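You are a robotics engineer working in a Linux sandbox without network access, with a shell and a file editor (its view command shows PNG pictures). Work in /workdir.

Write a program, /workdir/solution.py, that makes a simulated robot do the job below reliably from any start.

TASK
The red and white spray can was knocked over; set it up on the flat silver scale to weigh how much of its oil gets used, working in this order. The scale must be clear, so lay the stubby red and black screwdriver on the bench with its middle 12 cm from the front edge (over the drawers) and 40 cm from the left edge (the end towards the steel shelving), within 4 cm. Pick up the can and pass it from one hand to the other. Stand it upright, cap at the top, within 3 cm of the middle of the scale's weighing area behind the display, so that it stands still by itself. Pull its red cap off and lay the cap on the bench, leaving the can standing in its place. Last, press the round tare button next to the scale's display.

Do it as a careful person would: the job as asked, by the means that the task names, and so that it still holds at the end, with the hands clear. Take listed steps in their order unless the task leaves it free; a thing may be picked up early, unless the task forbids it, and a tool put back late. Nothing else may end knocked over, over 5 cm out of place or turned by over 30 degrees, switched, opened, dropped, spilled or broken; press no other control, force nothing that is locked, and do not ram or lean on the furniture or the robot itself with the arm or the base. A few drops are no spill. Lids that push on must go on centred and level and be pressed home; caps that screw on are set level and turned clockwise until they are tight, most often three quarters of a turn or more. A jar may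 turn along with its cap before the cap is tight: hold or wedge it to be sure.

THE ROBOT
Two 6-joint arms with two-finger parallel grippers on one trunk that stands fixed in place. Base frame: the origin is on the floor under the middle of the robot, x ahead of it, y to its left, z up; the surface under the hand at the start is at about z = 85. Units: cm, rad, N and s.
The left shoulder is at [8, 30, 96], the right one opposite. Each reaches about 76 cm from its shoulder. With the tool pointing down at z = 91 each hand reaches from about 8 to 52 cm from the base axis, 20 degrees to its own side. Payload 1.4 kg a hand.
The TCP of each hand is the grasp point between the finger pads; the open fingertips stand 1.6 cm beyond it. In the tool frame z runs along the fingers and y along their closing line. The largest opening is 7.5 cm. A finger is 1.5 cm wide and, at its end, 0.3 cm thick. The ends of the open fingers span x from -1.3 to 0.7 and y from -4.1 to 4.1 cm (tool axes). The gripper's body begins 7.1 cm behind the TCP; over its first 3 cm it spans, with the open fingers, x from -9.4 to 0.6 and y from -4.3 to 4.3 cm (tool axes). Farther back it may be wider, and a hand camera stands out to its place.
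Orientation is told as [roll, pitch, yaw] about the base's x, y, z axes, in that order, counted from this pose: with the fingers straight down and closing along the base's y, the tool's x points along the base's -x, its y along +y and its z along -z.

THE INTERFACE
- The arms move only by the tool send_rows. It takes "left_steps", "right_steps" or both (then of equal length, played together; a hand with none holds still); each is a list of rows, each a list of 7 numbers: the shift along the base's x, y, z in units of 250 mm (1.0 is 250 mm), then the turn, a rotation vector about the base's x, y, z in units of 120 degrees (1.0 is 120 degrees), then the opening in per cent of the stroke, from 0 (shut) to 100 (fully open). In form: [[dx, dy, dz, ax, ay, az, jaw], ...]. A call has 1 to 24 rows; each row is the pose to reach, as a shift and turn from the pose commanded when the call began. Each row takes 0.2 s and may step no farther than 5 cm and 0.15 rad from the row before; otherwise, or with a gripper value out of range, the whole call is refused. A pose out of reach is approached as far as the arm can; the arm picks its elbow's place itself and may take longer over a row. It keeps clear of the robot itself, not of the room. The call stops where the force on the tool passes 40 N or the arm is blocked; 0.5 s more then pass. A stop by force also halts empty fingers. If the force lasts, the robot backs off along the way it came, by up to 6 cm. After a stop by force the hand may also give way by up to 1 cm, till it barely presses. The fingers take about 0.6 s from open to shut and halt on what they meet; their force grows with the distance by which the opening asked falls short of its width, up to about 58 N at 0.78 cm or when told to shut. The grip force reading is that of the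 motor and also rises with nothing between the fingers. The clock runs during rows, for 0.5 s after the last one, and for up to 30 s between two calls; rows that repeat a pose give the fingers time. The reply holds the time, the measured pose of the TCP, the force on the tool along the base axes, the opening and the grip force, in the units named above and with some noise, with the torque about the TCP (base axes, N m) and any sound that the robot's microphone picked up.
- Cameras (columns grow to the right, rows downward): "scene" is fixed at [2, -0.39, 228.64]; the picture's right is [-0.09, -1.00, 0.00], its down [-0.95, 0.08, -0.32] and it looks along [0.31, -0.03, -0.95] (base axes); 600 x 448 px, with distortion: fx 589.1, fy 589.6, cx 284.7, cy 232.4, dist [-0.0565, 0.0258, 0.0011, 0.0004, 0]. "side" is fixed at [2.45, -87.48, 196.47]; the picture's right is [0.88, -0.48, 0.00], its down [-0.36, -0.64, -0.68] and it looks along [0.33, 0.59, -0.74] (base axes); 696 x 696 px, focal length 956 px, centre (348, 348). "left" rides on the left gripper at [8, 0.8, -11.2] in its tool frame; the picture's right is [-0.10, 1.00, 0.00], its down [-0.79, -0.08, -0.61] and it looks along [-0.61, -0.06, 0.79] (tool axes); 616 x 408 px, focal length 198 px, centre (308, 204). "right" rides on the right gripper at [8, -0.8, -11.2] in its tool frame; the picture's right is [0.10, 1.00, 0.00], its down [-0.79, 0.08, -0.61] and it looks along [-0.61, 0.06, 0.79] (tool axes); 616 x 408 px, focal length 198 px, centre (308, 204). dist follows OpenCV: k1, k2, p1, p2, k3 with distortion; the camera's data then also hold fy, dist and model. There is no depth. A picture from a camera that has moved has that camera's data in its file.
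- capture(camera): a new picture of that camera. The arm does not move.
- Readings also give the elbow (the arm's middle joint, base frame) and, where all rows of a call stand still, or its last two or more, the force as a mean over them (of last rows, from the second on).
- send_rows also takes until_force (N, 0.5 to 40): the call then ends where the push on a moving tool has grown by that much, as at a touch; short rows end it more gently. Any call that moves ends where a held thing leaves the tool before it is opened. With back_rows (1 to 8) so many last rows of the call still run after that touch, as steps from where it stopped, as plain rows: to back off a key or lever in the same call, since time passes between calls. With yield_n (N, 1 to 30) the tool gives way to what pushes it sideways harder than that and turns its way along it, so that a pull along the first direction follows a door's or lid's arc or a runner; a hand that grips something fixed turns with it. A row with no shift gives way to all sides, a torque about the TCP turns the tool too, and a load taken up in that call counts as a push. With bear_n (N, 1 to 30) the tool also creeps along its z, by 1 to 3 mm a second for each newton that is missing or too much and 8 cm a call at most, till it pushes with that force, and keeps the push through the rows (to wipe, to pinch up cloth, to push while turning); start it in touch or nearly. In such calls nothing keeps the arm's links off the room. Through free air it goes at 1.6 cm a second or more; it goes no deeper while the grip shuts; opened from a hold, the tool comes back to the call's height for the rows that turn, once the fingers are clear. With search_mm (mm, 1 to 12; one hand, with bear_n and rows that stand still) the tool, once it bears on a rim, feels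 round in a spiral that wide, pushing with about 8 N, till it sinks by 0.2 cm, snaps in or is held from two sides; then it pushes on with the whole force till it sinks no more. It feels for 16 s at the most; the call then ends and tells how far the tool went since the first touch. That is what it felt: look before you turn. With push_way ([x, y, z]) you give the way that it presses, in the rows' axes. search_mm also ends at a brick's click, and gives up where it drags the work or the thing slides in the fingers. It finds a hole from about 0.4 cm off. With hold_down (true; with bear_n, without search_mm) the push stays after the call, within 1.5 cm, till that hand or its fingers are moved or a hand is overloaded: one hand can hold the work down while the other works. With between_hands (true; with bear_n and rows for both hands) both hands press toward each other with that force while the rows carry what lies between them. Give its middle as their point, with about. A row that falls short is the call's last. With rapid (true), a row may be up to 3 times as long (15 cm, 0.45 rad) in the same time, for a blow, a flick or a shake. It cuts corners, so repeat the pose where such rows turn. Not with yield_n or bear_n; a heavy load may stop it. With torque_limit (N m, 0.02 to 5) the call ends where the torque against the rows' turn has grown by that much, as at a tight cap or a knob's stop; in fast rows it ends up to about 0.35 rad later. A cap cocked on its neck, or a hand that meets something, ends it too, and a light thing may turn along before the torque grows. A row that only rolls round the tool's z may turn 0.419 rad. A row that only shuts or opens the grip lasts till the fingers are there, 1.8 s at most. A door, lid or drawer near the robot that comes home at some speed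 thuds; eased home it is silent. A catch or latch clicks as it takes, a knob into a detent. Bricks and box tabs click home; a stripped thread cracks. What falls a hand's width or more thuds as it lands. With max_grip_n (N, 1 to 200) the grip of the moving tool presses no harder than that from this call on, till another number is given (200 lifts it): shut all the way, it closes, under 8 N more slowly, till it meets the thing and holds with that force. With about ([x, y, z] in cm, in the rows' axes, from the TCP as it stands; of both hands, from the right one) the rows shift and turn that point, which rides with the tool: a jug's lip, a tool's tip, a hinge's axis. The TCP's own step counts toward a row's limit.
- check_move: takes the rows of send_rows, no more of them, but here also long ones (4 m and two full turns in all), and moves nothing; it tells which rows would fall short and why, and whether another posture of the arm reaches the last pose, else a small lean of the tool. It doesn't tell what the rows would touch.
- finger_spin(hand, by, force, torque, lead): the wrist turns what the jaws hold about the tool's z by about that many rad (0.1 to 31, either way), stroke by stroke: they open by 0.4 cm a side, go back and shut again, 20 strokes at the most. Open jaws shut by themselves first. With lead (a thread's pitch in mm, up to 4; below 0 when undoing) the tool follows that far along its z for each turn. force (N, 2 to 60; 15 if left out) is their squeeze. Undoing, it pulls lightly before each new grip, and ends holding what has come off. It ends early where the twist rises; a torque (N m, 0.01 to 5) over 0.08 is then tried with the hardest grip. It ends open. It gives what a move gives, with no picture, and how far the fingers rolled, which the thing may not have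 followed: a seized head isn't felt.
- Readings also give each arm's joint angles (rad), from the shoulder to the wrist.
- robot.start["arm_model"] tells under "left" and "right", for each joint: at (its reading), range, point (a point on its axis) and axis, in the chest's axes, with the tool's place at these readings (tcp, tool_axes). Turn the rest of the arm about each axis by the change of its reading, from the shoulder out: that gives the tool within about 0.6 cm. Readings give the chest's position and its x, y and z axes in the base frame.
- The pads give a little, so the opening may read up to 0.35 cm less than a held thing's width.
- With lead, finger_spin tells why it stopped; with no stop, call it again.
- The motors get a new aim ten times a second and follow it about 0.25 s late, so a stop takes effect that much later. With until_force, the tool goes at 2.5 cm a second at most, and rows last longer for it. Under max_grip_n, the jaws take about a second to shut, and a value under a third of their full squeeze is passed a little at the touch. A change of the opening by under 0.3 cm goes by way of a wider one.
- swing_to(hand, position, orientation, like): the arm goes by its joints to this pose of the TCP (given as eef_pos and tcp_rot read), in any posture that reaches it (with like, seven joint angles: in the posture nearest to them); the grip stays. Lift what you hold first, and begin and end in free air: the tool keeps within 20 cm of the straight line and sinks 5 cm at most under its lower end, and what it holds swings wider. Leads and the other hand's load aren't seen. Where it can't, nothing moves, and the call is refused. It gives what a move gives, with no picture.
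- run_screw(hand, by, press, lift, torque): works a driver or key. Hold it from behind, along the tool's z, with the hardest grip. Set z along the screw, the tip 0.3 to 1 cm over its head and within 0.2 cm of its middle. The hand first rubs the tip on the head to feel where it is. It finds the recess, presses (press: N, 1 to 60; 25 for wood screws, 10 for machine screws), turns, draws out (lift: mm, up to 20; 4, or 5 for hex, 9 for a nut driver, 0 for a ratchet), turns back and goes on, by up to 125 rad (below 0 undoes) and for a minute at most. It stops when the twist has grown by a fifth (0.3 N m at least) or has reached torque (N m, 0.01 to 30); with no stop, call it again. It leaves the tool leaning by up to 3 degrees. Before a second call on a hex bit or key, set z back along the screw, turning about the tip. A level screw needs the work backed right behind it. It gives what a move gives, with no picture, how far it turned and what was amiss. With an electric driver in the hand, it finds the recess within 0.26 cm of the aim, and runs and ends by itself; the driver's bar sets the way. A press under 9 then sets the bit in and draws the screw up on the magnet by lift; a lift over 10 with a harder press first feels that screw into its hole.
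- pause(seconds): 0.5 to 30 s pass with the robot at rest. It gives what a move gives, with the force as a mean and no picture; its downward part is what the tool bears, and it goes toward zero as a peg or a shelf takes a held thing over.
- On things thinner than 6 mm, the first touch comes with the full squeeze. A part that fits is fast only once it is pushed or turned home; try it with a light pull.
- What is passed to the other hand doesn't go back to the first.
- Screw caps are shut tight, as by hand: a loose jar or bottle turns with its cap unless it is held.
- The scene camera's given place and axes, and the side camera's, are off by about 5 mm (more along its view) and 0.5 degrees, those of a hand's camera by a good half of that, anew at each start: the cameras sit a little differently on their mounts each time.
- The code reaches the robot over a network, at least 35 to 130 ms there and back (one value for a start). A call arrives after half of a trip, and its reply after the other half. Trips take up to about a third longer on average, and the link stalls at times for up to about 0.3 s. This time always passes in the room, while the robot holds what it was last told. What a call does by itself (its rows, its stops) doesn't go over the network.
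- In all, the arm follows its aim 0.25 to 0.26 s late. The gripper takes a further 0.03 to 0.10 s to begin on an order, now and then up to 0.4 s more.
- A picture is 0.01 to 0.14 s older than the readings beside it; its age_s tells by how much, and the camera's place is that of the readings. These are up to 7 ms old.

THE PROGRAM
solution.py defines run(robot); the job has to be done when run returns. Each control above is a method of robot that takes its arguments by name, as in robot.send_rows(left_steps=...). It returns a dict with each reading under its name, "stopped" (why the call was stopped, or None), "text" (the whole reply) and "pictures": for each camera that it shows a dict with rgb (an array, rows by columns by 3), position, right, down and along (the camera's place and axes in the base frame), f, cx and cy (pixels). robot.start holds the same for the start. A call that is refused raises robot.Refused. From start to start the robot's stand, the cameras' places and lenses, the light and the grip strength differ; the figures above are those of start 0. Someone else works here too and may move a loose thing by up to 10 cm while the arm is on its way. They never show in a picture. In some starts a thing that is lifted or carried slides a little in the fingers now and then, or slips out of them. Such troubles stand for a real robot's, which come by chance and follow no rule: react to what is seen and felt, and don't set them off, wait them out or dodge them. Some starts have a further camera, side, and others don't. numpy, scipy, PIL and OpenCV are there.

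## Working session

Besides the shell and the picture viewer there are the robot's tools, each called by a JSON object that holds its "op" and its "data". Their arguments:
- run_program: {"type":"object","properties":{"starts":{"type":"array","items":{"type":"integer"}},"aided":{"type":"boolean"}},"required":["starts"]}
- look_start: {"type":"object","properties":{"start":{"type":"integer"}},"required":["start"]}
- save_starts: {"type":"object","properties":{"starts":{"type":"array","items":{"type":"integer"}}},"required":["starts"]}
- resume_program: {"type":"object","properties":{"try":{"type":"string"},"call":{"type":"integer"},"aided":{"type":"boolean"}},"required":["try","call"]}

Start 0 reads:
clock: 0.0
left_eef_pos: [39.71, 30.3, 88.53]
left_tcp_rot: [0.007, 0.0, 0.0]
left_wrist_force: [-0.3, 0.9, 0.0]
left_torque: [-0.01, 0.01, 0.01]
left_grip_width: 7.51
left_gripper_force: 0.1
left_joint angles: [-0.005, 0.466, 0.0, 1.627, 1.047, 1.578, -0.005]
left_elbow: [20.03, 30.04, 119.59]
right_eef_pos: [30.65, -30.21, 88.43]
right_tcp_rot: [-0.005, -0.003, 0.0]
right_wrist_force: [0.0, -1.3, -0.3]
right_torque: [-0.02, 0.01, 0.03]
right_grip_width: 7.48
right_gripper_force: 0.0
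right_joint angles: [-0.005, 0.138, 0.0, 2.065, 0.934, 1.576, -0.005]
right_elbow: [11.66, -30.08, 122.0]
chest position: [-0.02, 0.0, 96.02]
chest axes: [[1.0, 0.0, 0.0], [0.0, 1.0, 0.0], [0.0, 0.0, 1.0]]
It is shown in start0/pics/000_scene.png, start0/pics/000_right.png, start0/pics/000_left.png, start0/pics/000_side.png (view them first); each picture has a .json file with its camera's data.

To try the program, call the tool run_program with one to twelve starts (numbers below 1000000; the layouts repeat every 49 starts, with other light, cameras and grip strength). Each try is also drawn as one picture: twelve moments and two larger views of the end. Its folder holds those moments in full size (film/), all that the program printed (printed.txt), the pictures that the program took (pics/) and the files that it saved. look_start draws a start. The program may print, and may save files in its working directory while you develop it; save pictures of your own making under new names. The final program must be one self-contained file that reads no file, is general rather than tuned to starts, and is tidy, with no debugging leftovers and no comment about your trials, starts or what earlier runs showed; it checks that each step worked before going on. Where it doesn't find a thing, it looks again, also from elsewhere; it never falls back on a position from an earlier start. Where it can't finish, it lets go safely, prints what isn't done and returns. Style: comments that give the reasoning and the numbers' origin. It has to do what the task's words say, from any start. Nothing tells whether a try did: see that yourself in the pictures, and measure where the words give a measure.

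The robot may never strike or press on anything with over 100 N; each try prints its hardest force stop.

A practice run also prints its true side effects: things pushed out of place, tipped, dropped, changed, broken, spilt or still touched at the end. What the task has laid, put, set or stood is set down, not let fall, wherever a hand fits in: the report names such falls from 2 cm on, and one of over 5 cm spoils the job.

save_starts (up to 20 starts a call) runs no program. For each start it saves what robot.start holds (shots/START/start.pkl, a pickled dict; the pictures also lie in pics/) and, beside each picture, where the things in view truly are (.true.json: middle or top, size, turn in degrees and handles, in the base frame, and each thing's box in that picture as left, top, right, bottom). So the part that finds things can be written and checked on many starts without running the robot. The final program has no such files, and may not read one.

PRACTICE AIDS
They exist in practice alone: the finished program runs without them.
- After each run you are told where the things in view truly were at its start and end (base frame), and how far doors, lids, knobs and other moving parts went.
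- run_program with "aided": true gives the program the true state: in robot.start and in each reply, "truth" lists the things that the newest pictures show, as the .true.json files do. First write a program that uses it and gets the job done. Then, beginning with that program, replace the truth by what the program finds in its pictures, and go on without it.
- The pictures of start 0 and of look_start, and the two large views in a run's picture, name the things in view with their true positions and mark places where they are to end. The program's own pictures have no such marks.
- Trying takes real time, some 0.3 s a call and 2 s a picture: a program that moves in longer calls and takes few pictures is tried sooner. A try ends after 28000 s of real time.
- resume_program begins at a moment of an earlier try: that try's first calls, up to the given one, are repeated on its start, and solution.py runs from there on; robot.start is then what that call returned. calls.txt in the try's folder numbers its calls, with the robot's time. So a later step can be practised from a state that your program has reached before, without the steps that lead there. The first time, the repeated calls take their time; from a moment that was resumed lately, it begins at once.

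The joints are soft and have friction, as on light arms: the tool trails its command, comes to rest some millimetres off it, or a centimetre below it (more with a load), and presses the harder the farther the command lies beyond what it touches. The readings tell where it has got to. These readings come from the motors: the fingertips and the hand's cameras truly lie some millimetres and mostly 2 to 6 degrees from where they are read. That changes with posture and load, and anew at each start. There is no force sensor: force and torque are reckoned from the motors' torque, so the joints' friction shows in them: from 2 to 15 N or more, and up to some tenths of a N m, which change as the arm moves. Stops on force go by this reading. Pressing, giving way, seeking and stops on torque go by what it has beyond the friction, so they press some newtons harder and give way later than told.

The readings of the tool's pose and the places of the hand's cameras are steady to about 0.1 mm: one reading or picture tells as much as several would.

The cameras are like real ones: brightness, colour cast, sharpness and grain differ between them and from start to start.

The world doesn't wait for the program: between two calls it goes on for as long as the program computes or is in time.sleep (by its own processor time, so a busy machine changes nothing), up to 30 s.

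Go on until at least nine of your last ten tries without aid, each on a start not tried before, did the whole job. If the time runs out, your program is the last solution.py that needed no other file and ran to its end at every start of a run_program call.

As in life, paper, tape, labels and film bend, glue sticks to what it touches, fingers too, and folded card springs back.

```bash
cd /workdir; ls -laR . | head -50; cat start0/pics/*.json; nproc; free -g; python3 -c "import cv2, scipy, numpy, sys; print(cv2.__version__, scipy.__version__, numpy.__version__, sys.version)"; pip list 2>/dev/null
```

```text
.:
total 16
drwxr-xr-x  4 agent agent 4096 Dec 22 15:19 .
drwxr-xr-x 22 root  root  4096 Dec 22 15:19 ..
drwxr-xr-x  2 agent agent 4096 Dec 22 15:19 pics
drwxr-xr-x  3 agent agent 4096 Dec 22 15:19 start0

./pics:
total 8
drwxr-xr-x 2 agent agent 4096 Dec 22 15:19 .
drwxr-xr-x 4 agent agent 4096 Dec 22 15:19 ..

./start0:
total 12
drwxr-xr-x 3 agent agent 4096 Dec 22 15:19 .
drwxr-xr-x 4 agent agent 4096 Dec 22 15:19 ..
drwxr-xr-x 2 agent agent 4096 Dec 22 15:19 pics

./start0/pics:
total 1656
drwxr-xr-x 2 agent agent   4096 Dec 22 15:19 .
drwxr-xr-x 3 agent agent   4096 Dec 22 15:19 ..
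-rw-r--r-- 1 agent agent    195 Jan  1  1970 000_left.json
-rw-r--r-- 1 agent agent 310022 Jan  1  1970 000_left.png
-rw-r--r-- 1 agent agent    195 Jan  1  1970 000_right.json
-rw-r--r-- 1 agent agent 302674 Jan  1  1970 000_right.png
-rw-r--r-- 1 agent agent    272 Jan  1  1970 000_scene.json
-rw-r--r-- 1 agent agent 366808 Jan  1  1970 000_scene.png
-rw-r--r-- 1 agent agent    196 Jan  1  1970 000_side.json
-rw-r--r-- 1 agent agent 685434 Jan  1  1970 000_side.png
{"position": [31.73, 31.01, 99.69], "right": [0.0974, 0.9953, 0.005], "down": [0.7873, -0.0801, 0.6114], "along": [0.6088, -0.0556, -0.7914], "f": 198.2, "cx": 308.0, "cy": 204.0, "age_s": 0.124}{"position": [22.6, -30.99, 99.62], "right": [-0.0993, 0.9951, -0.0066], "down": [0.785, 0.0825, 0.6139], "along": [0.6114, 0.0557, -0.7894], "f": 198.2, "cx": 308.0, "cy": 204.0, "age_s": 0.133}{"position": [2.0, -0.39, 228.64], "right": [-0.0891, -0.996, 0.0], "down": [-0.9451, 0.0846, -0.3157], "along": [0.3144, -0.0281, -0.9489], "f": 589.1, "cx": 284.7, "cy": 232.4, "fy": 589.6, "dist": [-0.0565, 0.0258, 0.0011, 0.0004, 0], "model": "radial", "age_s": 0.111}{"position": [2.45, -87.48, 196.47], "right": [0.8757, -0.4828, 0.0], "down": [-0.3555, -0.6448, -0.6767], "along": [0.3267, 0.5926, -0.7363], "f": 956.1, "cx": 348.0, "cy": 348.0, "age_s": 0.103}2
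               total        used        free      shared  buff/cache   available
Mem:               3           0           3           0           0           3
Swap:              0           0           0
4.12.0 1.16.1 2.3.5 3.13.15 (main, Aug  5 2026, 12:25:43) [GCC 15.3.0]
```

View /workdir/start0/pics/000_scene.png

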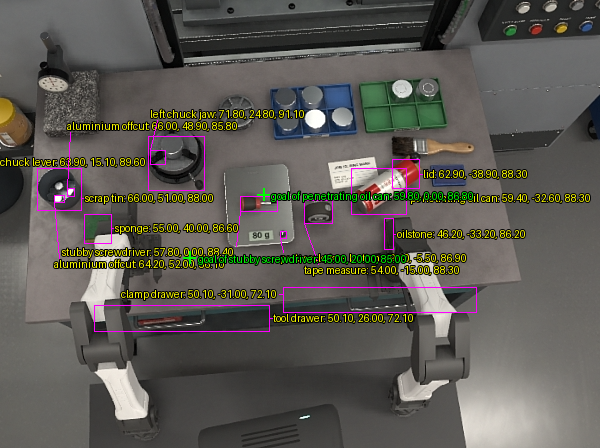

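View /workdir/start0/pics/000_right.png

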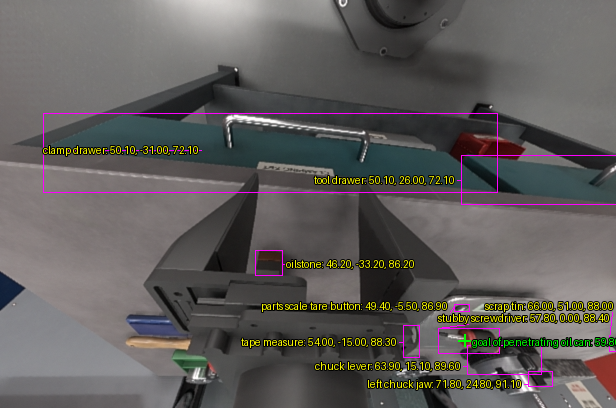

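View /workdir/start0/pics/000_left.png

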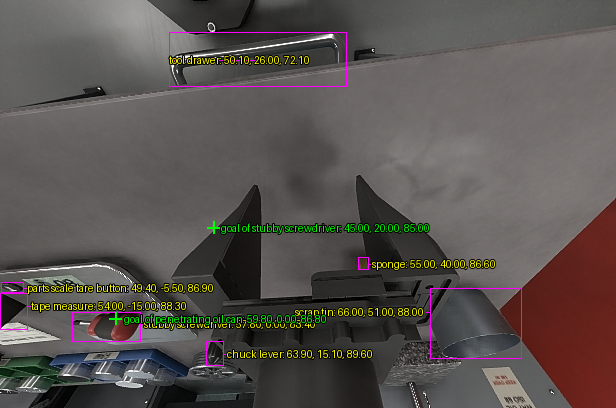

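View /workdir/start0/pics/000_side.png

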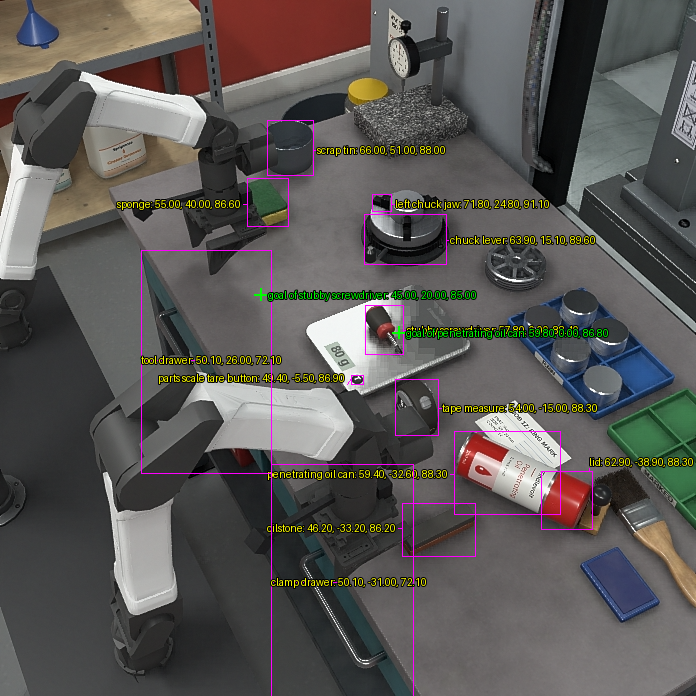

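{"op": "save_starts", "data": {"starts": [0,1,2,3,4,5,6,7,8,9,10,11,12,13,14,15,16,17,18,19]}}

```text
shots/0: start.pkl, pics/000_scene.true.json, pics/000_right.true.json, pics/000_left.true.json, pics/000_side.true.json
shots/1: start.pkl, pics/000_scene.true.json, pics/000_right.true.json, pics/000_left.true.json, pics/000_side.true.json
shots/2: start.pkl, pics/000_scene.true.json, pics/000_right.true.json, pics/000_left.true.json, pics/000_side.true.json
shots/3: start.pkl, pics/000_scene.true.json, pics/000_right.true.json, pics/000_left.true.json, pics/000_side.true.json
shots/4: start.pkl, pics/000_scene.true.json, pics/000_right.true.json, pics/000_left.true.json, pics/000_side.true.json
shots/5: start.pkl, pics/000_scene.true.json, pics/000_right.true.json, pics/000_left.true.json, pics/000_side.true.json
shots/6: start.pkl, pics/000_scene.true.json, pics/000_right.true.json, pics/000_left.true.json, pics/000_side.true.json
shots/7: start.pkl, pics/000_scene.true.json, pics/000_right.true.json, pics/000_left.true.json, pics/000_side.true.json
shots/8: start.pkl, pics/000_scene.true.json, pics/000_right.true.json, pics/000_left.true.json, pics/000_side.true.json
shots/9: start.pkl, pics/000_scene.true.json, pics/000_right.true.json, pics/000_left.true.json, pics/000_side.true.json
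shots/10: start.pkl, pics/000_scene.true.json, pics/000_right.true.json, pics/000_left.true.json, pics/000_side.true.json
shots/11: start.pkl, pics/000_scene.true.json, pics/000_right.true.json, pics/000_left.true.json, pics/000_side.true.json
shots/12: start.pkl, pics/000_scene.true.json, pics/000_right.true.json, pics/000_left.true.json, pics/000_side.true.json
shots/13: start.pkl, pics/000_scene.true.json, pics/000_right.true.json, pics/000_left.true.json, pics/000_side.true.json
shots/14: start.pkl, pics/000_scene.true.json, pics/000_right.true.json, pics/000_left.true.json, pics/000_side.true.json
shots/15: start.pkl, pics/000_scene.true.json, pics/000_right.true.json, pics/000_left.true.json, pics/000_side.true.json
shots/16: start.pkl, pics/000_scene.true.json, pics/000_right.true.json, pics/000_left.true.json, pics/000_side.true.json
shots/17: start.pkl, pics/000_scene.true.json, pics/000_right.true.json, pics/000_left.true.json, pics/000_side.true.json
shots/18: start.pkl, pics/000_scene.true.json, pics/000_right.true.json, pics/000_left.true.json, pics/000_side.true.json
shots/19: start.pkl, pics/000_scene.true.json, pics/000_right.true.json, pics/000_left.true.json, pics/000_side.true.json
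```

```bash
cd /workdir; ls -R shots/0; cat shots/0/pics/000_scene.true.json; echo; python3 -c "
import pickle
d=pickle.load(open('shots/0/start.pkl','rb'))
for k,v in d.items():
    if k=='pictures':
        for c,p in v.items(): print(c,{a:(b.shape if hasattr(b,'shape') else b) for a,b in p.items()})
    else: print(k,':',v)
"
```

```text
shots/0:
pics
start.pkl

shots/0/pics:
000_left.json
000_left.png
000_left.true.json
000_right.json
000_right.png
000_right.true.json
000_scene.json
000_scene.png
000_scene.true.json
000_side.json
000_side.png
000_side.true.json
{"time_s": 0.0, "things": [{"name": "stubby screwdriver", "centre": [57.8, 0.0, 88.4], "size": [9.5, 3.6, 3.3], "yaw": -90.0, "tilt": 0, "foot_top_z": [86.8, 90.1], "handles": [[57.8, 2.6, 88.4]], "box": [240, 196, 277, 211]}, {"name": "loading bench", "top": [63.5, -2.5, 85.0], "size": [120.0, 58.0], "yaw": -90.0}, {"name": "penetrating oil can", "centre": [59.4, -32.6, 88.3], "size": [6.6, 6.6, 16.2], "yaw": -150.0, "tilt": 90, "foot_top_z": [83.6, 93.0], "box": [351, 168, 406, 214]}, {"name": "parts scale pan", "top": [59.8, 0.0, 86.8], "size": [14.6, 14.0], "yaw": -90.0}, {"name": "parts scale tare button", "centre": [49.4, -5.5, 86.9], "handles": [[49.4, -5.5, 87.1]], "moves": "slides", "axis": [0.0, 0.0, -1.0], "now": -0.0, "shut_open": [0.0, 0.2], "box": [280, 231, 286, 238]}, {"name": "oilstone", "centre": [46.2, -33.2, 86.2], "size": [10.0, 2.5, 2.5], "yaw": -1.0, "tilt": 0, "foot_top_z": [85.0, 87.5], "box": [384, 218, 393, 249]}, {"name": "sponge", "centre": [55.0, 40.0, 86.6], "corners": [[58.0, 35.5, 85.3], [58.0, 44.5, 85.3], [52.0, 44.5, 85.3], [52.0, 35.5, 87.9]], "top_z": 88.2, "box": [84, 214, 111, 243]}, {"name": "tool drawer", "centre": [50.1, 26.0, 72.1], "handles": [[30.9, 26.0, 73.5]],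 "moves": "slides", "axis": [-1.0, 0.0, 0.0], "now": 0.0, "shut_open": [0.0, 38.0], "box": [94, 305, 269, 331]}, {"name": "clamp drawer", "centre": [50.1, -31.0, 72.1], "handles": [[30.9, -31.0, 73.5]], "moves": "slides", "axis": [-1.0, 0.0, 0.0], "now": 0.0, "shut_open": [0.0, 38.0], "box": [283, 287, 476, 312]}, {"name": "tape measure", "centre": [54.0, -15.0, 88.3], "size": [7.2, 3.2, 6.7], "yaw": -90.0, "tilt": 1, "foot_top_z": [85.0, 91.7], "box": [304, 200, 332, 223]}, {"name": "chuck lever", "centre": [63.9, 15.1, 89.6], "handles": [[63.2, 14.7, 90.3]], "moves": "turns", "axis": [0.0, 0.0, 1.0], "pivot": [74.0, 21.0, 85.0], "now": 90.3, "shut_open": [0.0, 100.0], "box": [148, 136, 204, 190]}, {"name": "aluminium offcut", "centre": [66.0, 48.9, 85.8], "size": [2.2, 2.2, 0.8], "yaw": -90.0, "tilt": 0, "foot_top_z": [85.4, 86.2], "box": [67, 188, 74, 196]}, {"name": "left chuck jaw", "centre": [71.8, 24.8, 91.1], "moves": "slides", "axis": [0.5, -0.87, 0.0], "now": 0.79, "shut_open": [0.0, 1.0], "box": [150, 150, 165, 164]}, {"name": "aluminium offcut", "centre": [64.2, 52.0, 86.1], "size": [2.2, 2.2, 1.4], "yaw": -90.0, "tilt": 0, "foot_top_z": [85.4, 86.8], "box": [54, 195, 64, 202]}, {"name": "scrap tin", "centre": [66.0, 51.0, 88.0], "size": [9.6, 9.4, 6.0], "yaw": -90.0, "tilt": 0, "foot_top_z": [85.0, 91.0], "box": [37, 168, 81, 210]}, {"name": "lid", "centre": [62.9, -38.9, 88.3], "size": [6.6, 6.6, 4.6], "yaw": -150.0, "tilt": 90, "foot_top_z": [83.6, 93.0], "box": [392, 159, 419, 188]}]}
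stopped : None
text : clock: 0.0
left_eef_pos: [39.71, 30.3, 88.53]
left_tcp_rot: [0.007, 0.0, 0.0]
left_wrist_force: [-0.3, 0.9, 0.0]
left_torque: [-0.01, 0.01, 0.01]
left_grip_width: 7.51
left_gripper_force: 0.1
left_joint angles: [-0.005, 0.466, 0.0, 1.627, 1.047, 1.578, -0.005]
left_elbow: [20.03, 30.04, 119.59]
right_eef_pos: [30.65, -30.21, 88.43]
right_tcp_rot: [-0.005, -0.003, 0.0]
right_wrist_force: [0.0, -1.3, -0.3]
right_torque: [-0.02, 0.01, 0.03]
right_grip_width: 7.48
right_gripper_force: 0.0
right_joint angles: [-0.005, 0.138, 0.0, 2.065, 0.934, 1.576, -0.005]
right_elbow: [11.66, -30.08, 122.0]
chest position: [-0.02, 0.0, 96.02]
chest axes: [[1.0, 0.0, 0.0], [0.0, 1.0, 0.0], [0.0, 0.0, 1.0]]
clock : 0.0
left_eef_pos : [39.71, 30.3, 88.53]
left_tcp_rot : [0.007, 0.0, 0.0]
left_wrist_force : [-0.3, 0.9, 0.0]
left_torque : [-0.01, 0.01, 0.01]
left_grip_width : 7.51
left_gripper_force : 0.1
left_joint angles : [-0.005, 0.466, 0.0, 1.627, 1.047, 1.578, -0.005]
left_elbow : [20.03, 30.04, 119.59]
right_eef_pos : [30.65, -30.21, 88.43]
right_tcp_rot : [-0.005, -0.003, 0.0]
right_wrist_force : [0.0, -1.3, -0.3]
right_torque : [-0.02, 0.01, 0.03]
right_grip_width : 7.48
right_gripper_force : 0.0
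right_joint angles : [-0.005, 0.138, 0.0, 2.065, 0.934, 1.576, -0.005]
right_elbow : [11.66, -30.08, 122.0]
chest position : [-0.02, 0.0, 96.02]
chest axes : [[1.0, 0.0, 0.0], [0.0, 1.0, 0.0], [0.0, 0.0, 1.0]]
scene {'position': (3,), 'right': (3,), 'down': (3,), 'along': (3,), 'f': 589.1, 'cx': 284.7, 'cy': 232.4, 'fy': 589.6, 'dist': (5,), 'model': 'radial', 'age_s': 0.111, 'rgb': (448, 600, 3)}
right {'position': (3,), 'right': (3,), 'down': (3,), 'along': (3,), 'f': 198.2, 'cx': 308.0, 'cy': 204.0, 'age_s': 0.133, 'rgb': (408, 616, 3)}
left {'position': (3,), 'right': (3,), 'down': (3,), 'along': (3,), 'f': 198.2, 'cx': 308.0, 'cy': 204.0, 'age_s': 0.124, 'rgb': (408, 616, 3)}
side {'position': (3,), 'right': (3,), 'down': (3,), 'along': (3,), 'f': 956.1, 'cx': 348.0, 'cy': 348.0, 'age_s': 0.103, 'rgb': (696, 696, 3)}
arm_model : {'left': {'at': [-0.00471, 0.466, 0.0, 1.62682, 1.04807, 1.57708, -0.00541], 'range': [[-2.58309, 3.01942], [-1.53589, 2.05949], [0.0, 0.0], [0.03491, 3.05433], [-1.53589, 1.53589], [0.03491, 3.10669], [-2.05949, 2.05949]], 'point': [[6.0, 30.0, -4.09], [8.0, 30.01, 0.0], [8.0, 30.01, 0.0], [19.86, 30.06, 23.58], [44.09, 30.18, 16.57], [48.05, 30.2, 9.17], [44.1, 30.2, 5.64]], 'axis': [[0.0, 0.0, -1.0], [-0.0047, 1.0, 0.0], [0.0, 0.0, 0.0], [-0.0047, 1.0, 0.0], [-0.0047, 1.0, 0.0], [1.0, 0.0047, 0.0008], [-0.0007, -0.0062, 1.0]], 'slides': [False, False, False, False, False, False, False], 'tcp': [39.71, 30.28, -7.47], 'tool_axes': [[-1.0, 0.0007, -0.0007], [0.0007, 1.0, 0.0062], [0.0007, 0.0062, -1.0]]}, 'right': {'at': [-0.00454, 0.13875, 0.0, 2.06525, 0.93358, 1.57621, -0.00524], 'range': [[-2.58309, 3.01942], [-1.53589, 2.05949], [0.0, 0.0], [0.03491, 3.05433], [-1.53589, 1.53589], [0.03491, 3.10669], [-2.05949, 2.05949]], 'point': [[6.0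, -30.0, -4.09], [8.0, -30.01, 0.0], [8.0, -30.01, 0.0], [11.65, -30.02, 26.15], [34.95, -30.13, 16.49], [38.93, -30.15, 9.1], [35.0, -30.15, 5.56]], 'axis': [[0.0, 0.0, 1.0], [0.0045, 1.0, 0.0], [0.0, 0.0, 0.0], [0.0045, 1.0, 0.0], [0.0045, 1.0, 0.0], [-1.0, 0.0045, -0.0041], [0.0041, -0.0054, -1.0]], 'slides': [False, False, False, False, False, False, False], 'tcp': [30.65, -30.22, -7.56], 'tool_axes': [[-1.0, -0.0007, -0.0041], [-0.0007, 1.0, -0.0054], [0.0041, -0.0054, -1.0]]}}
```

{"op": "save_starts", "data": {"starts": [20,21,22,23,24,25,26,27,28,29,30,31,32,33,34,35,36,37,38,39]}}

```text
shots/20: start.pkl, pics/000_scene.true.json, pics/000_right.true.json, pics/000_left.true.json, pics/000_side.true.json
shots/21: start.pkl, pics/000_scene.true.json, pics/000_right.true.json, pics/000_left.true.json, pics/000_side.true.json
shots/22: start.pkl, pics/000_scene.true.json, pics/000_right.true.json, pics/000_left.true.json, pics/000_side.true.json
shots/23: start.pkl, pics/000_scene.true.json, pics/000_right.true.json, pics/000_left.true.json, pics/000_side.true.json
shots/24: start.pkl, pics/000_scene.true.json, pics/000_right.true.json, pics/000_left.true.json, pics/000_side.true.json
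shots/25: start.pkl, pics/000_scene.true.json, pics/000_right.true.json, pics/000_left.true.json, pics/000_side.true.json
shots/26: start.pkl, pics/000_scene.true.json, pics/000_right.true.json, pics/000_left.true.json, pics/000_side.true.json
shots/27: start.pkl, pics/000_scene.true.json, pics/000_right.true.json, pics/000_left.true.json, pics/000_side.true.json
shots/28: start.pkl, pics/000_scene.true.json, pics/000_right.true.json, pics/000_left.true.json, pics/000_side.true.json
shots/29: start.pkl, pics/000_scene.true.json, pics/000_right.true.json, pics/000_left.true.json, pics/000_side.true.json
shots/30: start.pkl, pics/000_scene.true.json, pics/000_right.true.json, pics/000_left.true.json, pics/000_side.true.json
shots/31: start.pkl, pics/000_scene.true.json, pics/000_right.true.json, pics/000_left.true.json, pics/000_side.true.json
shots/32: start.pkl, pics/000_scene.true.json, pics/000_right.true.json, pics/000_left.true.json, pics/000_side.true.json
shots/33: start.pkl, pics/000_scene.true.json, pics/000_right.true.json, pics/000_left.true.json, pics/000_side.true.json
shots/34: start.pkl, pics/000_scene.true.json, pics/000_right.true.json, pics/000_left.true.json, pics/000_side.true.json
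shots/35: start.pkl, pics/000_scene.true.json, pics/000_right.true.json, pics/000_left.true.json, pics/000_side.true.json
shots/36: start.pkl, pics/000_scene.true.json, pics/000_right.true.json, pics/000_left.true.json, pics/000_side.true.json
shots/37: start.pkl, pics/000_scene.true.json, pics/000_right.true.json, pics/000_left.true.json, pics/000_side.true.json
shots/38: start.pkl, pics/000_scene.true.json, pics/000_right.true.json, pics/000_left.true.json, pics/000_side.true.json
shots/39: start.pkl, pics/000_scene.true.json, pics/000_right.true.json, pics/000_left.true.json, pics/000_side.true.json
```

```bash
cd /workdir; cat > summ.py <<'E'
import pickle, json, glob, numpy as np, os
for s in sorted(int(x) for x in os.listdir('shots')):
    d=pickle.load(open(f'shots/{s}/start.pkl','rb'))
    T=json.load(open(f'shots/{s}/pics/000_scene.true.json'))['things']
    g={t['name']:t for t in T}
    def f(n):
        t=g.get(n)
        if not t: return 'NONE'
        return f"{t.get('centre',t.get('top'))} y{t.get('yaw')}"
    p=d['pictures']['scene']
    print(s,'side' in d['pictures'],'bench',f('loading bench'),'pan',f('parts scale pan'),'sd',f('stubby screwdriver'),'can',f('penetrating oil can'),'lid',f('lid'),'tare',f('parts scale tare button'))
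    print('    cam',p['position'],p['f'],p['rgb'].shape,d['left_eef_pos'],d['right_eef_pos'],d['chest position'], [ (t['name'],t['centre'][:2]) for t in T if t['name'] in('oilstone','tape measure','sponge')])
E
python3 summ.py
```

```text
0 True bench [63.5, -2.5, 85.0] y-90.0 pan [59.8, 0.0, 86.8] y-90.0 sd [57.8, 0.0, 88.4] y-90.0 can [59.4, -32.6, 88.3] y-150.0 lid [62.9, -38.9, 88.3] y-150.0 tare [49.4, -5.5, 86.9] yNone
    cam [  2.    -0.39 228.64] 589.1 (448, 600, 3) [39.71, 30.3, 88.53] [30.65, -30.21, 88.43] [-0.02, 0.0, 96.02] [('oilstone', [46.2, -33.2]), ('sponge', [55.0, 40.0]), ('tape measure', [54.0, -15.0])]
1 True bench [68.5, -7.5, 85.0] y-90.0 pan [64.8, -5.0, 86.8] y-90.0 sd [62.8, -5.0, 88.4] y-90.0 can [64.4, -37.6, 88.3] y-150.0 lid [67.9, -43.9, 88.3] y-150.0 tare [54.4, -10.5, 86.9] yNone
    cam [ 62.43 -14.09 201.32] 506.0 (448, 600, 3) [39.89, 29.99, 88.69] [39.84, -30.04, 88.6] [0.0, 0.0, 96.01] [('oilstone', [51.2, -38.2]), ('sponge', [60.0, 35.0]), ('tape measure', [59.0, -20.0])]
2 True bench [63.5, -12.5, 85.0] y-90.0 pan [59.8, -10.0, 86.8] y-90.0 sd [57.8, -10.0, 88.4] y-90.0 can [59.4, -42.6, 88.3] y-150.0 lid [62.9, -48.9, 88.3] y-150.0 tare [49.4, -15.5, 86.9] yNone
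    cam [ 58.43 -39.69 198.98] 413.6 (448, 600, 3) [39.8, 30.04, 88.59] [39.82, -30.37, 88.45] [0.0, -0.0, 96.02] [('oilstone', [46.2, -43.2]), ('tape measure', [54.0, -25.0]), ('sponge', [55.0, 30.0])]
3 True bench [58.5, -7.5, 85.0] y-90.0 pan [54.8, -5.0, 86.8] y-90.0 sd [52.8, -5.0, 88.4] y-90.0 can [54.4, -37.6, 88.3] y-150.0 lid [57.9, -43.9, 88.3] y-150.0 tare [44.4, -10.5, 86.9] yNone
    cam [ 36.89 -21.61 201.69] 523.9 (448, 600, 3) [39.87, 30.13, 88.51] [39.8, -29.85, 88.44] [0.01, -0.0, 96.0] [('oilstone', [41.2, -38.2]), ('sponge', [50.0, 35.0]), ('tape measure', [49.0, -20.0])]
4 True bench [63.5, -7.5, 85.0] y-90.0 pan [59.8, -5.0, 86.8] y-90.0 sd [57.8, -5.0, 88.4] y-90.0 can [59.4, -37.6, 88.3] y-150.0 lid [62.9, -43.9, 88.3] y-150.0 tare [49.4, -10.5, 86.9] yNone
    cam [ 80.26 -13.96 195.02] 589.1 (448, 600, 3) [39.9, 29.88, 88.61] [39.87, -30.29, 88.48] [-0.0, 0.0, 95.99] [('oilstone', [46.2, -38.2]), ('sponge', [55.0, 35.0]), ('tape measure', [54.0, -20.0])]
5 True bench [63.5, -2.5, 85.0] y-90.0 pan [59.8, 0.0, 86.8] y-90.0 sd [57.8, 0.0, 88.4] y-90.0 can [59.4, -32.6, 88.3] y-150.0 lid [62.9, -38.9, 88.3] y-150.0 tare [49.4, -5.5, 86.9] yNone
    cam [ 20.11   8.82 232.71] 589.1 (448, 600, 3) [39.76, 30.1, 88.5] [30.65, -30.02, 88.44] [0.02, -0.01, 96.01] [('oilstone', [46.2, -33.2]), ('sponge', [55.0, 40.0]), ('tape measure', [54.0, -15.0])]
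6 True bench [68.5, -7.5, 85.0] y-90.0 pan [64.8, -5.0, 86.8] y-90.0 sd [62.8, -5.0, 88.4] y-90.0 can [64.4, -37.6, 88.3] y-150.0 lid [67.9, -43.9, 88.3] y-150.0 tare [54.4, -10.5, 86.9] yNone
    cam [ 45.55 -35.32 198.68] 539.0 (448, 600, 3) [39.81, 30.14, 88.56] [39.8, -30.07, 88.45] [-0.01, 0.01, 96.02] [('oilstone', [51.2, -38.2]), ('sponge', [60.0, 35.0]), ('tape measure', [59.0, -20.0])]
7 True bench [63.5, -12.5, 85.0] y-90.0 pan [59.8, -10.0, 86.8] y-90.0 sd [57.8, -10.0, 88.4] y-90.0 can [59.4, -42.6, 88.3] y-150.0 lid [62.9, -48.9, 88.3] y-150.0 tare [49.4, -15.5, 86.9] yNone
    cam [ 50.74 -30.72 202.22] 423.5 (448, 600, 3) [39.65, 29.99, 88.56] [39.81, -30.08, 88.44] [-0.01, 0.01, 95.99] [('oilstone', [46.2, -43.2]), ('tape measure', [54.0, -25.0]), ('sponge', [55.0, 30.0])]
8 True bench [58.5, -7.5, 85.0] y-90.0 pan [54.8, -5.0, 86.8] y-90.0 sd [52.8, -5.0, 88.4] y-90.0 can [54.4, -37.6, 88.3] y-150.0 lid [57.9, -43.9, 88.3] y-150.0 tare [44.4, -10.5, 86.9] yNone
    cam [ 42.76 -37.4  197.82] 451.6 (448, 600, 3) [39.74, 29.69, 88.48] [39.68, -30.07, 88.43] [-0.0, 0.01, 95.99] [('oilstone', [41.2, -38.2]), ('sponge', [50.0, 35.0]), ('tape measure', [49.0, -20.0])]
9 True bench [63.5, -7.5, 85.0] y-90.0 pan [59.8, -5.0, 86.8] y-90.0 sd [57.8, -5.0, 88.4] y-90.0 can [59.4, -37.6, 88.3] y-150.0 lid [62.9, -43.9, 88.3] y-150.0 tare [49.4, -10.5, 86.9] yNone
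    cam [ 44.2   -0.97 202.48] 589.1 (448, 600, 3) [39.65, 30.25, 88.55] [39.7, -29.87, 88.45] [-0.01, 0.01, 96.01] [('oilstone', [46.2, -38.2]), ('sponge', [55.0, 35.0]), ('tape measure', [54.0, -20.0])]
10 True bench [63.5, -2.5, 85.0] y-90.0 pan [59.8, 0.0, 86.8] y-90.0 sd [57.8, 0.0, 88.4] y-90.0 can [59.4, -32.6, 88.3] y-150.0 lid [62.9, -38.9, 88.3] y-150.0 tare [49.4, -5.5, 86.9] yNone
    cam [ 51.43 -17.44 199.69] 419.4 (448, 600, 3) [39.87, 29.91, 88.6] [30.35, -29.8, 88.51] [-0.0, -0.01, 96.0] [('oilstone', [46.2, -33.2]), ('sponge', [55.0, 40.0]), ('tape measure', [54.0, -15.0])]
11 True bench [68.5, -7.5, 85.0] y-90.0 pan [64.8, -5.0, 86.8] y-90.0 sd [62.8, -5.0, 88.4] y-90.0 can [64.4, -37.6, 88.3] y-150.0 lid [67.9, -43.9, 88.3] y-150.0 tare [54.4, -10.5, 86.9] yNone
    cam [ 28.33  -6.4  200.48] 589.1 (448, 600, 3) [39.89, 30.27, 88.49] [39.72, -30.19, 88.42] [-0.0, 0.0, 96.0] [('oilstone', [51.2, -38.2]), ('sponge', [60.0, 35.0]), ('tape measure', [59.0, -20.0])]
12 True bench [63.5, -12.5, 85.0] y-90.0 pan [59.8, -10.0, 86.8] y-90.0 sd [57.8, -10.0, 88.4] y-90.0 can [59.4, -42.6, 88.3] y-150.0 lid [62.9, -48.9, 88.3] y-150.0 tare [49.4, -15.5, 86.9] yNone
    cam [ 75.63 -20.85 198.56] 589.1 (448, 600, 3) [39.7, 29.82, 88.54] [39.74, -29.77, 88.44] [0.0, -0.0, 96.0] [('tape measure', [54.0, -25.0]), ('oilstone', [46.2, -43.2]), ('sponge', [55.0, 30.0])]
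13 True bench [58.5, -7.5, 85.0] y-90.0 pan [54.8, -5.0, 86.8] y-90.0 sd [52.8, -5.0, 88.4] y-90.0 can [54.4, -37.6, 88.3] y-150.0 lid [57.9, -43.9, 88.3] y-150.0 tare [44.4, -10.5, 86.9] yNone
    cam [ 63.14 -36.47 194.92] 415.2 (448, 600, 3) [39.8, 29.88, 88.57] [39.74, -29.71, 88.44] [-0.01, -0.01, 95.99] [('oilstone', [41.2, -38.2]), ('sponge', [50.0, 35.0]), ('tape measure', [49.0, -20.0])]
14 True bench [63.5, -7.5, 85.0] y-90.0 pan [59.8, -5.0, 86.8] y-90.0 sd [57.8, -5.0, 88.4] y-90.0 can [59.4, -37.6, 88.3] y-150.0 lid [62.9, -43.9, 88.3] y-150.0 tare [49.4, -10.5, 86.9] yNone
    cam [ 44.36  -1.6  202.42] 589.1 (448, 600, 3) [39.7, 29.99, 88.51] [39.7, -29.8, 88.45] [0.01, 0.0, 95.98] [('oilstone', [46.2, -38.2]), ('sponge', [55.0, 35.0]), ('tape measure', [54.0, -20.0])]
15 True bench [63.5, -2.5, 85.0] y-90.0 pan [59.8, 0.0, 86.8] y-90.0 sd [57.8, 0.0, 88.4] y-90.0 can [59.4, -32.6, 88.3] y-150.0 lid [62.9, -38.9, 88.3] y-150.0 tare [49.4, -5.5, 86.9] yNone
    cam [ 42.58   8.37 199.67] 589.1 (448, 600, 3) [39.74, 30.07, 88.51] [30.8, -30.19, 88.45] [-0.02, -0.0, 96.0] [('oilstone', [46.2, -33.2]), ('sponge', [55.0, 40.0]), ('tape measure', [54.0, -15.0])]
16 True bench [68.5, -7.5, 85.0] y-90.0 pan [64.8, -5.0, 86.8] y-90.0 sd [62.8, -5.0, 88.4] y-90.0 can [64.4, -37.6, 88.3] y-150.0 lid [67.9, -43.9, 88.3] y-150.0 tare [54.4, -10.5, 86.9] yNone
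    cam [ 21.89 -26.8  196.67] 563.7 (448, 600, 3) [39.91, 29.96, 88.63] [39.78, -30.07, 88.48] [-0.01, 0.01, 96.01] [('oilstone', [51.2, -38.2]), ('sponge', [60.0, 35.0]), ('tape measure', [59.0, -20.0])]
17 True bench [63.5, -12.5, 85.0] y-90.0 pan [59.8, -10.0, 86.8] y-90.0 sd [57.8, -10.0, 88.4] y-90.0 can [59.4, -42.6, 88.3] y-150.0 lid [62.9, -48.9, 88.3] y-150.0 tare [49.4, -15.5, 86.9] yNone
    cam [ 75.34 -18.44 198.79] 589.1 (448, 600, 3) [39.73, 29.63, 88.49] [39.72, -29.76, 88.45] [-0.03, -0.0, 96.01] [('tape measure', [54.0, -25.0]), ('oilstone', [46.2, -43.2]), ('sponge', [55.0, 30.0])]
18 True bench [58.5, -7.5, 85.0] y-90.0 pan [54.8, -5.0, 86.8] y-90.0 sd [52.8, -5.0, 88.4] y-90.0 can [54.4, -37.6, 88.3] y-150.0 lid [57.9, -43.9, 88.3] y-150.0 tare [44.4, -10.5, 86.9] yNone
    cam [ 32.77  -0.84 202.09] 443.2 (448, 600, 3) [39.76, 30.1, 88.51] [39.68, -29.69, 88.43] [-0.01, -0.01, 96.02] [('oilstone', [41.2, -38.2]), ('sponge', [50.0, 35.0]), ('tape measure', [49.0, -20.0])]
19 True bench [63.5, -7.5, 85.0] y-90.0 pan [59.8, -5.0, 86.8] y-90.0 sd [57.8, -5.0, 88.4] y-90.0 can [59.4, -37.6, 88.3] y-150.0 lid [62.9, -43.9, 88.3] y-150.0 tare [49.4, -10.5, 86.9] yNone
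    cam [ 22.94  11.57 198.09] 474.0 (448, 600, 3) [39.84, 30.27, 88.61] [39.76, -29.73, 88.41] [-0.02, 0.0, 95.99] [('oilstone', [46.2, -38.2]), ('sponge', [55.0, 35.0]), ('tape measure', [54.0, -20.0])]
20 True bench [63.5, -2.5, 85.0] y-90.0 pan [59.8, 0.0, 86.8] y-90.0 sd [57.8, 0.0, 88.4] y-90.0 can [59.4, -32.6, 88.3] y-150.0 lid [62.9, -38.9, 88.3] y-150.0 tare [49.4, -5.5, 86.9] yNone
    cam [ 35.59 -16.96 199.77] 589.1 (448, 600, 3) [39.88, 30.1, 88.44] [30.52, -30.0, 88.4] [0.0, -0.01, 96.0] [('oilstone', [46.2, -33.2]), ('sponge', [55.0, 40.0]), ('tape measure', [54.0, -15.0])]
21 True bench [68.5, -7.5, 85.0] y-90.0 pan [64.8, -5.0, 86.8] y-90.0 sd [62.8, -5.0, 88.4] y-90.0 can [64.4, -37.6, 88.3] y-150.0 lid [67.9, -43.9, 88.3] y-150.0 tare [54.4, -10.5, 86.9] yNone
    cam [ 24.71  13.36 196.87] 469.6 (448, 600, 3) [39.75, 30.22, 88.52] [39.73, -30.03, 88.44] [0.0, -0.01, 96.0] [('oilstone', [51.2, -38.2]), ('sponge', [60.0, 35.0]), ('tape measure', [59.0, -20.0])]
22 True bench [63.5, -12.5, 85.0] y-90.0 pan [59.8, -10.0, 86.8] y-90.0 sd [57.8, -10.0, 88.4] y-90.0 can [59.4, -42.6, 88.3] y-150.0 lid [62.9, -48.9, 88.3] y-150.0 tare [49.4, -15.5, 86.9] yNone
    cam [ 66.98 -29.76 199.81] 422.0 (448, 600, 3) [39.74, 29.99, 88.59] [39.7, -30.09, 88.47] [-0.01, 0.01, 95.98] [('oilstone', [46.2, -43.2]), ('tape measure', [54.0, -25.0]), ('sponge', [55.0, 30.0])]
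23 True bench [58.5, -7.5, 85.0] y-90.0 pan [54.8, -5.0, 86.8] y-90.0 sd [52.8, -5.0, 88.4] y-90.0 can [54.4, -37.6, 88.3] y-150.0 lid [57.9, -43.9, 88.3] y-150.0 tare [44.4, -10.5, 86.9] yNone
    cam [ 12.09 -16.84 198.23] 588.2 (448, 600, 3) [39.86, 30.02, 88.56] [39.63, -30.02, 88.47] [-0.02, -0.0, 96.0] [('oilstone', [41.2, -38.2]), ('sponge', [50.0, 35.0]), ('tape measure', [49.0, -20.0])]
24 True bench [63.5, -7.5, 85.0] y-90.0 pan [59.8, -5.0, 86.8] y-90.0 sd [57.8, -5.0, 88.4] y-90.0 can [59.4, -37.6, 88.3] y-150.0 lid [62.9, -43.9, 88.3] y-150.0 tare [49.4, -10.5, 86.9] yNone
    cam [ 23.01   0.56 199.75] 584.5 (448, 600, 3) [39.27, 29.91, 88.98] [39.85, -29.76, 88.44] [0.0, 0.01, 95.98] [('oilstone', [46.2, -38.2]), ('sponge', [55.0, 35.0]), ('tape measure', [54.0, -20.0])]
25 True bench [68.5, -7.5, 85.0] y-90.0 pan [64.8, -5.0, 86.8] y-90.0 sd [62.8, -5.0, 88.4] y-90.0 can [64.4, -37.6, 88.3] y-150.0 lid [67.9, -43.9, 88.3] y-150.0 tare [54.4, -10.5, 86.9] yNone
    cam [ 71.9  -30.46 197.08] 426.0 (448, 600, 3) [39.74, 30.07, 88.5] [39.81, -30.14, 88.45] [0.02, 0.03, 96.01] [('oilstone', [51.2, -38.2]), ('sponge', [60.0, 35.0]), ('tape measure', [59.0, -20.0])]
26 True bench [63.5, -12.5, 85.0] y-90.0 pan [59.8, -10.0, 86.8] y-90.0 sd [57.8, -10.0, 88.4] y-90.0 can [59.4, -42.6, 88.3] y-150.0 lid [62.9, -48.9, 88.3] y-150.0 tare [49.4, -15.5, 86.9] yNone
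    cam [ 19.91  -8.57 201.44] 589.1 (448, 600, 3) [39.8, 30.29, 88.47] [39.92, -29.71, 88.37] [0.02, 0.01, 96.0] [('tape measure', [54.0, -25.0]), ('oilstone', [46.2, -43.2]), ('sponge', [55.0, 30.0])]
27 True bench [58.5, -7.5, 85.0] y-90.0 pan [54.8, -5.0, 86.8] y-90.0 sd [52.8, -5.0, 88.4] y-90.0 can [54.4, -37.6, 88.3] y-150.0 lid [57.9, -43.9, 88.3] y-150.0 tare [44.4, -10.5, 86.9] yNone
    cam [ 35.48 -23.25 201.33] 557.7 (448, 600, 3) [39.77, 29.93, 88.58] [39.82, -30.22, 88.46] [-0.01, 0.01, 95.99] [('oilstone', [41.2, -38.2]), ('sponge', [50.0, 35.0]), ('tape measure', [49.0, -20.0])]
28 True bench [63.5, -7.5, 85.0] y-90.0 pan [59.8, -5.0, 86.8] y-90.0 sd [57.8, -5.0, 88.4] y-90.0 can [59.4, -37.6, 88.3] y-150.0 lid [62.9, -43.9, 88.3] y-150.0 tare [49.4, -10.5, 86.9] yNone
    cam [ 60.72  -0.45 200.65] 574.2 (448, 600, 3) [39.72, 29.8, 88.46] [39.78, -29.86, 88.34] [0.0, -0.01, 95.99] [('oilstone', [46.2, -38.2]), ('sponge', [55.0, 35.0]), ('tape measure', [54.0, -20.0])]
29 True bench [68.5, -7.5, 85.0] y-90.0 pan [64.8, -5.0, 86.8] y-90.0 sd [62.8, -5.0, 88.4] y-90.0 can [64.4, -37.6, 88.3] y-150.0 lid [67.9, -43.9, 88.3] y-150.0 tare [54.4, -10.5, 86.9] yNone
    cam [ 56.35 -10.36 202.25] 589.1 (448, 600, 3) [39.77, 29.75, 88.6] [39.79, -29.97, 88.48] [0.0, -0.01, 96.0] [('oilstone', [51.2, -38.2]), ('sponge', [60.0, 35.0]), ('tape measure', [59.0, -20.0])]
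30 True bench [63.5, -12.5, 85.0] y-90.0 pan [59.8, -10.0, 86.8] y-90.0 sd [57.8, -10.0, 88.4] y-90.0 can [59.4, -42.6, 88.3] y-150.0 lid [62.9, -48.9, 88.3] y-150.0 tare [49.4, -15.5, 86.9] yNone
    cam [ 70.88 -55.84 228.63] 552.8 (448, 600, 3) [39.31, 30.09, 88.99] [39.35, -29.7, 88.43] [-0.02, -0.0, 95.97] [('tape measure', [54.0, -25.0]), ('oilstone', [46.2, -43.2]), ('sponge', [55.0, 30.0])]
31 True bench [58.5, -7.5, 85.0] y-90.0 pan [54.8, -5.0, 86.8] y-90.0 sd [52.8, -5.0, 88.4] y-90.0 can [54.4, -37.6, 88.3] y-150.0 lid [57.9, -43.9, 88.3] y-150.0 tare [44.4, -10.5, 86.9] yNone
    cam [ 49.91 -31.44 199.15] 415.7 (448, 600, 3) [39.75, 30.24, 88.56] [39.78, -30.06, 88.43] [0.0, -0.01, 96.0] [('oilstone', [41.2, -38.2]), ('sponge', [50.0, 35.0]), ('tape measure', [49.0, -20.0])]
32 True bench [63.5, -7.5, 85.0] y-90.0 pan [59.8, -5.0, 86.8] y-90.0 sd [57.8, -5.0, 88.4] y-90.0 can [59.4, -37.6, 88.3] y-150.0 lid [62.9, -43.9, 88.3] y-150.0 tare [49.4, -10.5, 86.9] yNone
    cam [ 63.29 -26.94 198.67] 425.4 (448, 600, 3) [39.93, 30.01, 88.56] [39.81, -30.12, 88.44] [0.01, 0.0, 95.99] [('oilstone', [46.2, -38.2]), ('sponge', [55.0, 35.0]), ('tape measure', [54.0, -20.0])]
33 True bench [68.5, -7.5, 85.0] y-90.0 pan [64.8, -5.0, 86.8] y-90.0 sd [62.8, -5.0, 88.4] y-90.0 can [64.4, -37.6, 88.3] y-150.0 lid [67.9, -43.9, 88.3] y-150.0 tare [54.4, -10.5, 86.9] yNone
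    cam [ 31.75  -9.31 201.02] 589.1 (448, 600, 3) [39.72, 29.97, 88.6] [39.79, -30.07, 88.48] [-0.0, 0.02, 96.01] [('oilstone', [51.2, -38.2]), ('sponge', [60.0, 35.0]), ('tape measure', [59.0, -20.0])]
34 True bench [63.5, -12.5, 85.0] y-90.0 pan [59.8, -10.0, 86.8] y-90.0 sd [57.8, -10.0, 88.4] y-90.0 can [59.4, -42.6, 88.3] y-150.0 lid [62.9, -48.9, 88.3] y-150.0 tare [49.4, -15.5, 86.9] yNone
    cam [ 54.21 -32.18 201.74] 416.3 (448, 600, 3) [39.43, 30.34, 89.15] [39.8, -29.95, 88.43] [-0.02, 0.01, 96.0] [('oilstone', [46.2, -43.2]), ('tape measure', [54.0, -25.0]), ('sponge', [55.0, 30.0])]
35 True bench [58.5, -7.5, 85.0] y-90.0 pan [54.8, -5.0, 86.8] y-90.0 sd [52.8, -5.0, 88.4] y-90.0 can [54.4, -37.6, 88.3] y-150.0 lid [57.9, -43.9, 88.3] y-150.0 tare [44.4, -10.5, 86.9] yNone
    cam [ 22.97  -4.02 201.05] 589.1 (448, 600, 3) [39.67, 29.93, 88.51] [39.73, -30.16, 88.45] [-0.01, -0.01, 95.98] [('oilstone', [41.2, -38.2]), ('sponge', [50.0, 35.0]), ('tape measure', [49.0, -20.0])]
36 True bench [63.5, -7.5, 85.0] y-90.0 pan [59.8, -5.0, 86.8] y-90.0 sd [57.8, -5.0, 88.4] y-90.0 can [59.4, -37.6, 88.3] y-150.0 lid [62.9, -43.9, 88.3] y-150.0 tare [49.4, -10.5, 86.9] yNone
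    cam [ 53.91 -31.64 199.18] 419.2 (448, 600, 3) [39.69, 30.11, 88.46] [39.68, -29.74, 88.43] [0.01, -0.0, 96.01] [('oilstone', [46.2, -38.2]), ('sponge', [55.0, 35.0]), ('tape measure', [54.0, -20.0])]
37 True bench [63.5, -12.5, 85.0] y-90.0 pan [59.8, -10.0, 86.8] y-90.0 sd [57.8, -10.0, 88.4] y-90.0 can [59.4, -42.6, 88.3] y-150.0 lid [62.9, -48.9, 88.3] y-150.0 tare [49.4, -15.5, 86.9] yNone
    cam [ 73.33 -28.4  198.24] 439.5 (448, 600, 3) [39.58, 29.98, 88.89] [39.76, -30.06, 88.43] [-0.01, -0.01, 95.99] [('oilstone', [46.2, -43.2]), ('tape measure', [54.0, -25.0]), ('sponge', [55.0, 30.0])]
38 True bench [58.5, -7.5, 85.0] y-90.0 pan [54.8, -5.0, 86.8] y-90.0 sd [52.8, -5.0, 88.4] y-90.0 can [54.4, -37.6, 88.3] y-150.0 lid [57.9, -43.9, 88.3] y-150.0 tare [44.4, -10.5, 86.9] yNone
    cam [ 28.18 -10.21 201.91] 589.1 (448, 600, 3) [39.73, 29.94, 88.6] [39.8, -30.03, 88.47] [0.0, -0.0, 96.0] [('oilstone', [41.2, -38.2]), ('sponge', [50.0, 35.0]), ('tape measure', [49.0, -20.0])]
39 True bench [63.5, -7.5, 85.0] y-90.0 pan [59.8, -5.0, 86.8] y-90.0 sd [57.8, -5.0, 88.4] y-90.0 can [59.4, -37.6, 88.3] y-150.0 lid [62.9, -43.9, 88.3] y-150.0 tare [49.4, -10.5, 86.9] yNone
    cam [ 37.84  24.36 196.39] 522.8 (448, 600, 3) [39.72, 29.92, 88.59] [39.75, -30.17, 88.48] [-0.01, -0.0, 96.0] [('oilstone', [46.2, -38.2]), ('sponge', [55.0, 35.0]), ('tape measure', [54.0, -20.0])]
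```

```bash
cd /workdir; mkdir -p v; cat > mont.py <<'E'
import pickle, numpy as np, cv2, sys
def load(s): return pickle.load(open(f'shots/{s}/start.pkl','rb'))
cam=sys.argv[1]; ss=[int(x) for x in sys.argv[2:]]
ims=[cv2.resize(load(s)['pictures'][cam]['rgb'],(600,448)) for s in ss]
rows=[np.hstack(ims[i:i+3]) for i in range(0,len(ims),3)]
cv2.imwrite('v/m.png',np.vstack(rows)[:,:,::-1])
E
python3 mont.py scene 0 1 2 3 4 13 19 30 39; python3 -c "
import pickle,cv2
d=pickle.load(open('shots/0/start.pkl','rb'))
im=d['pictures']['side']['rgb'][260:620,290:690]
cv2.imwrite('v/a.png',cv2.resize(im,None,fx=3,fy=3,interpolation=cv2.INTER_CUBIC)[:,:,::-1])
"
```

```text
(no output)
```

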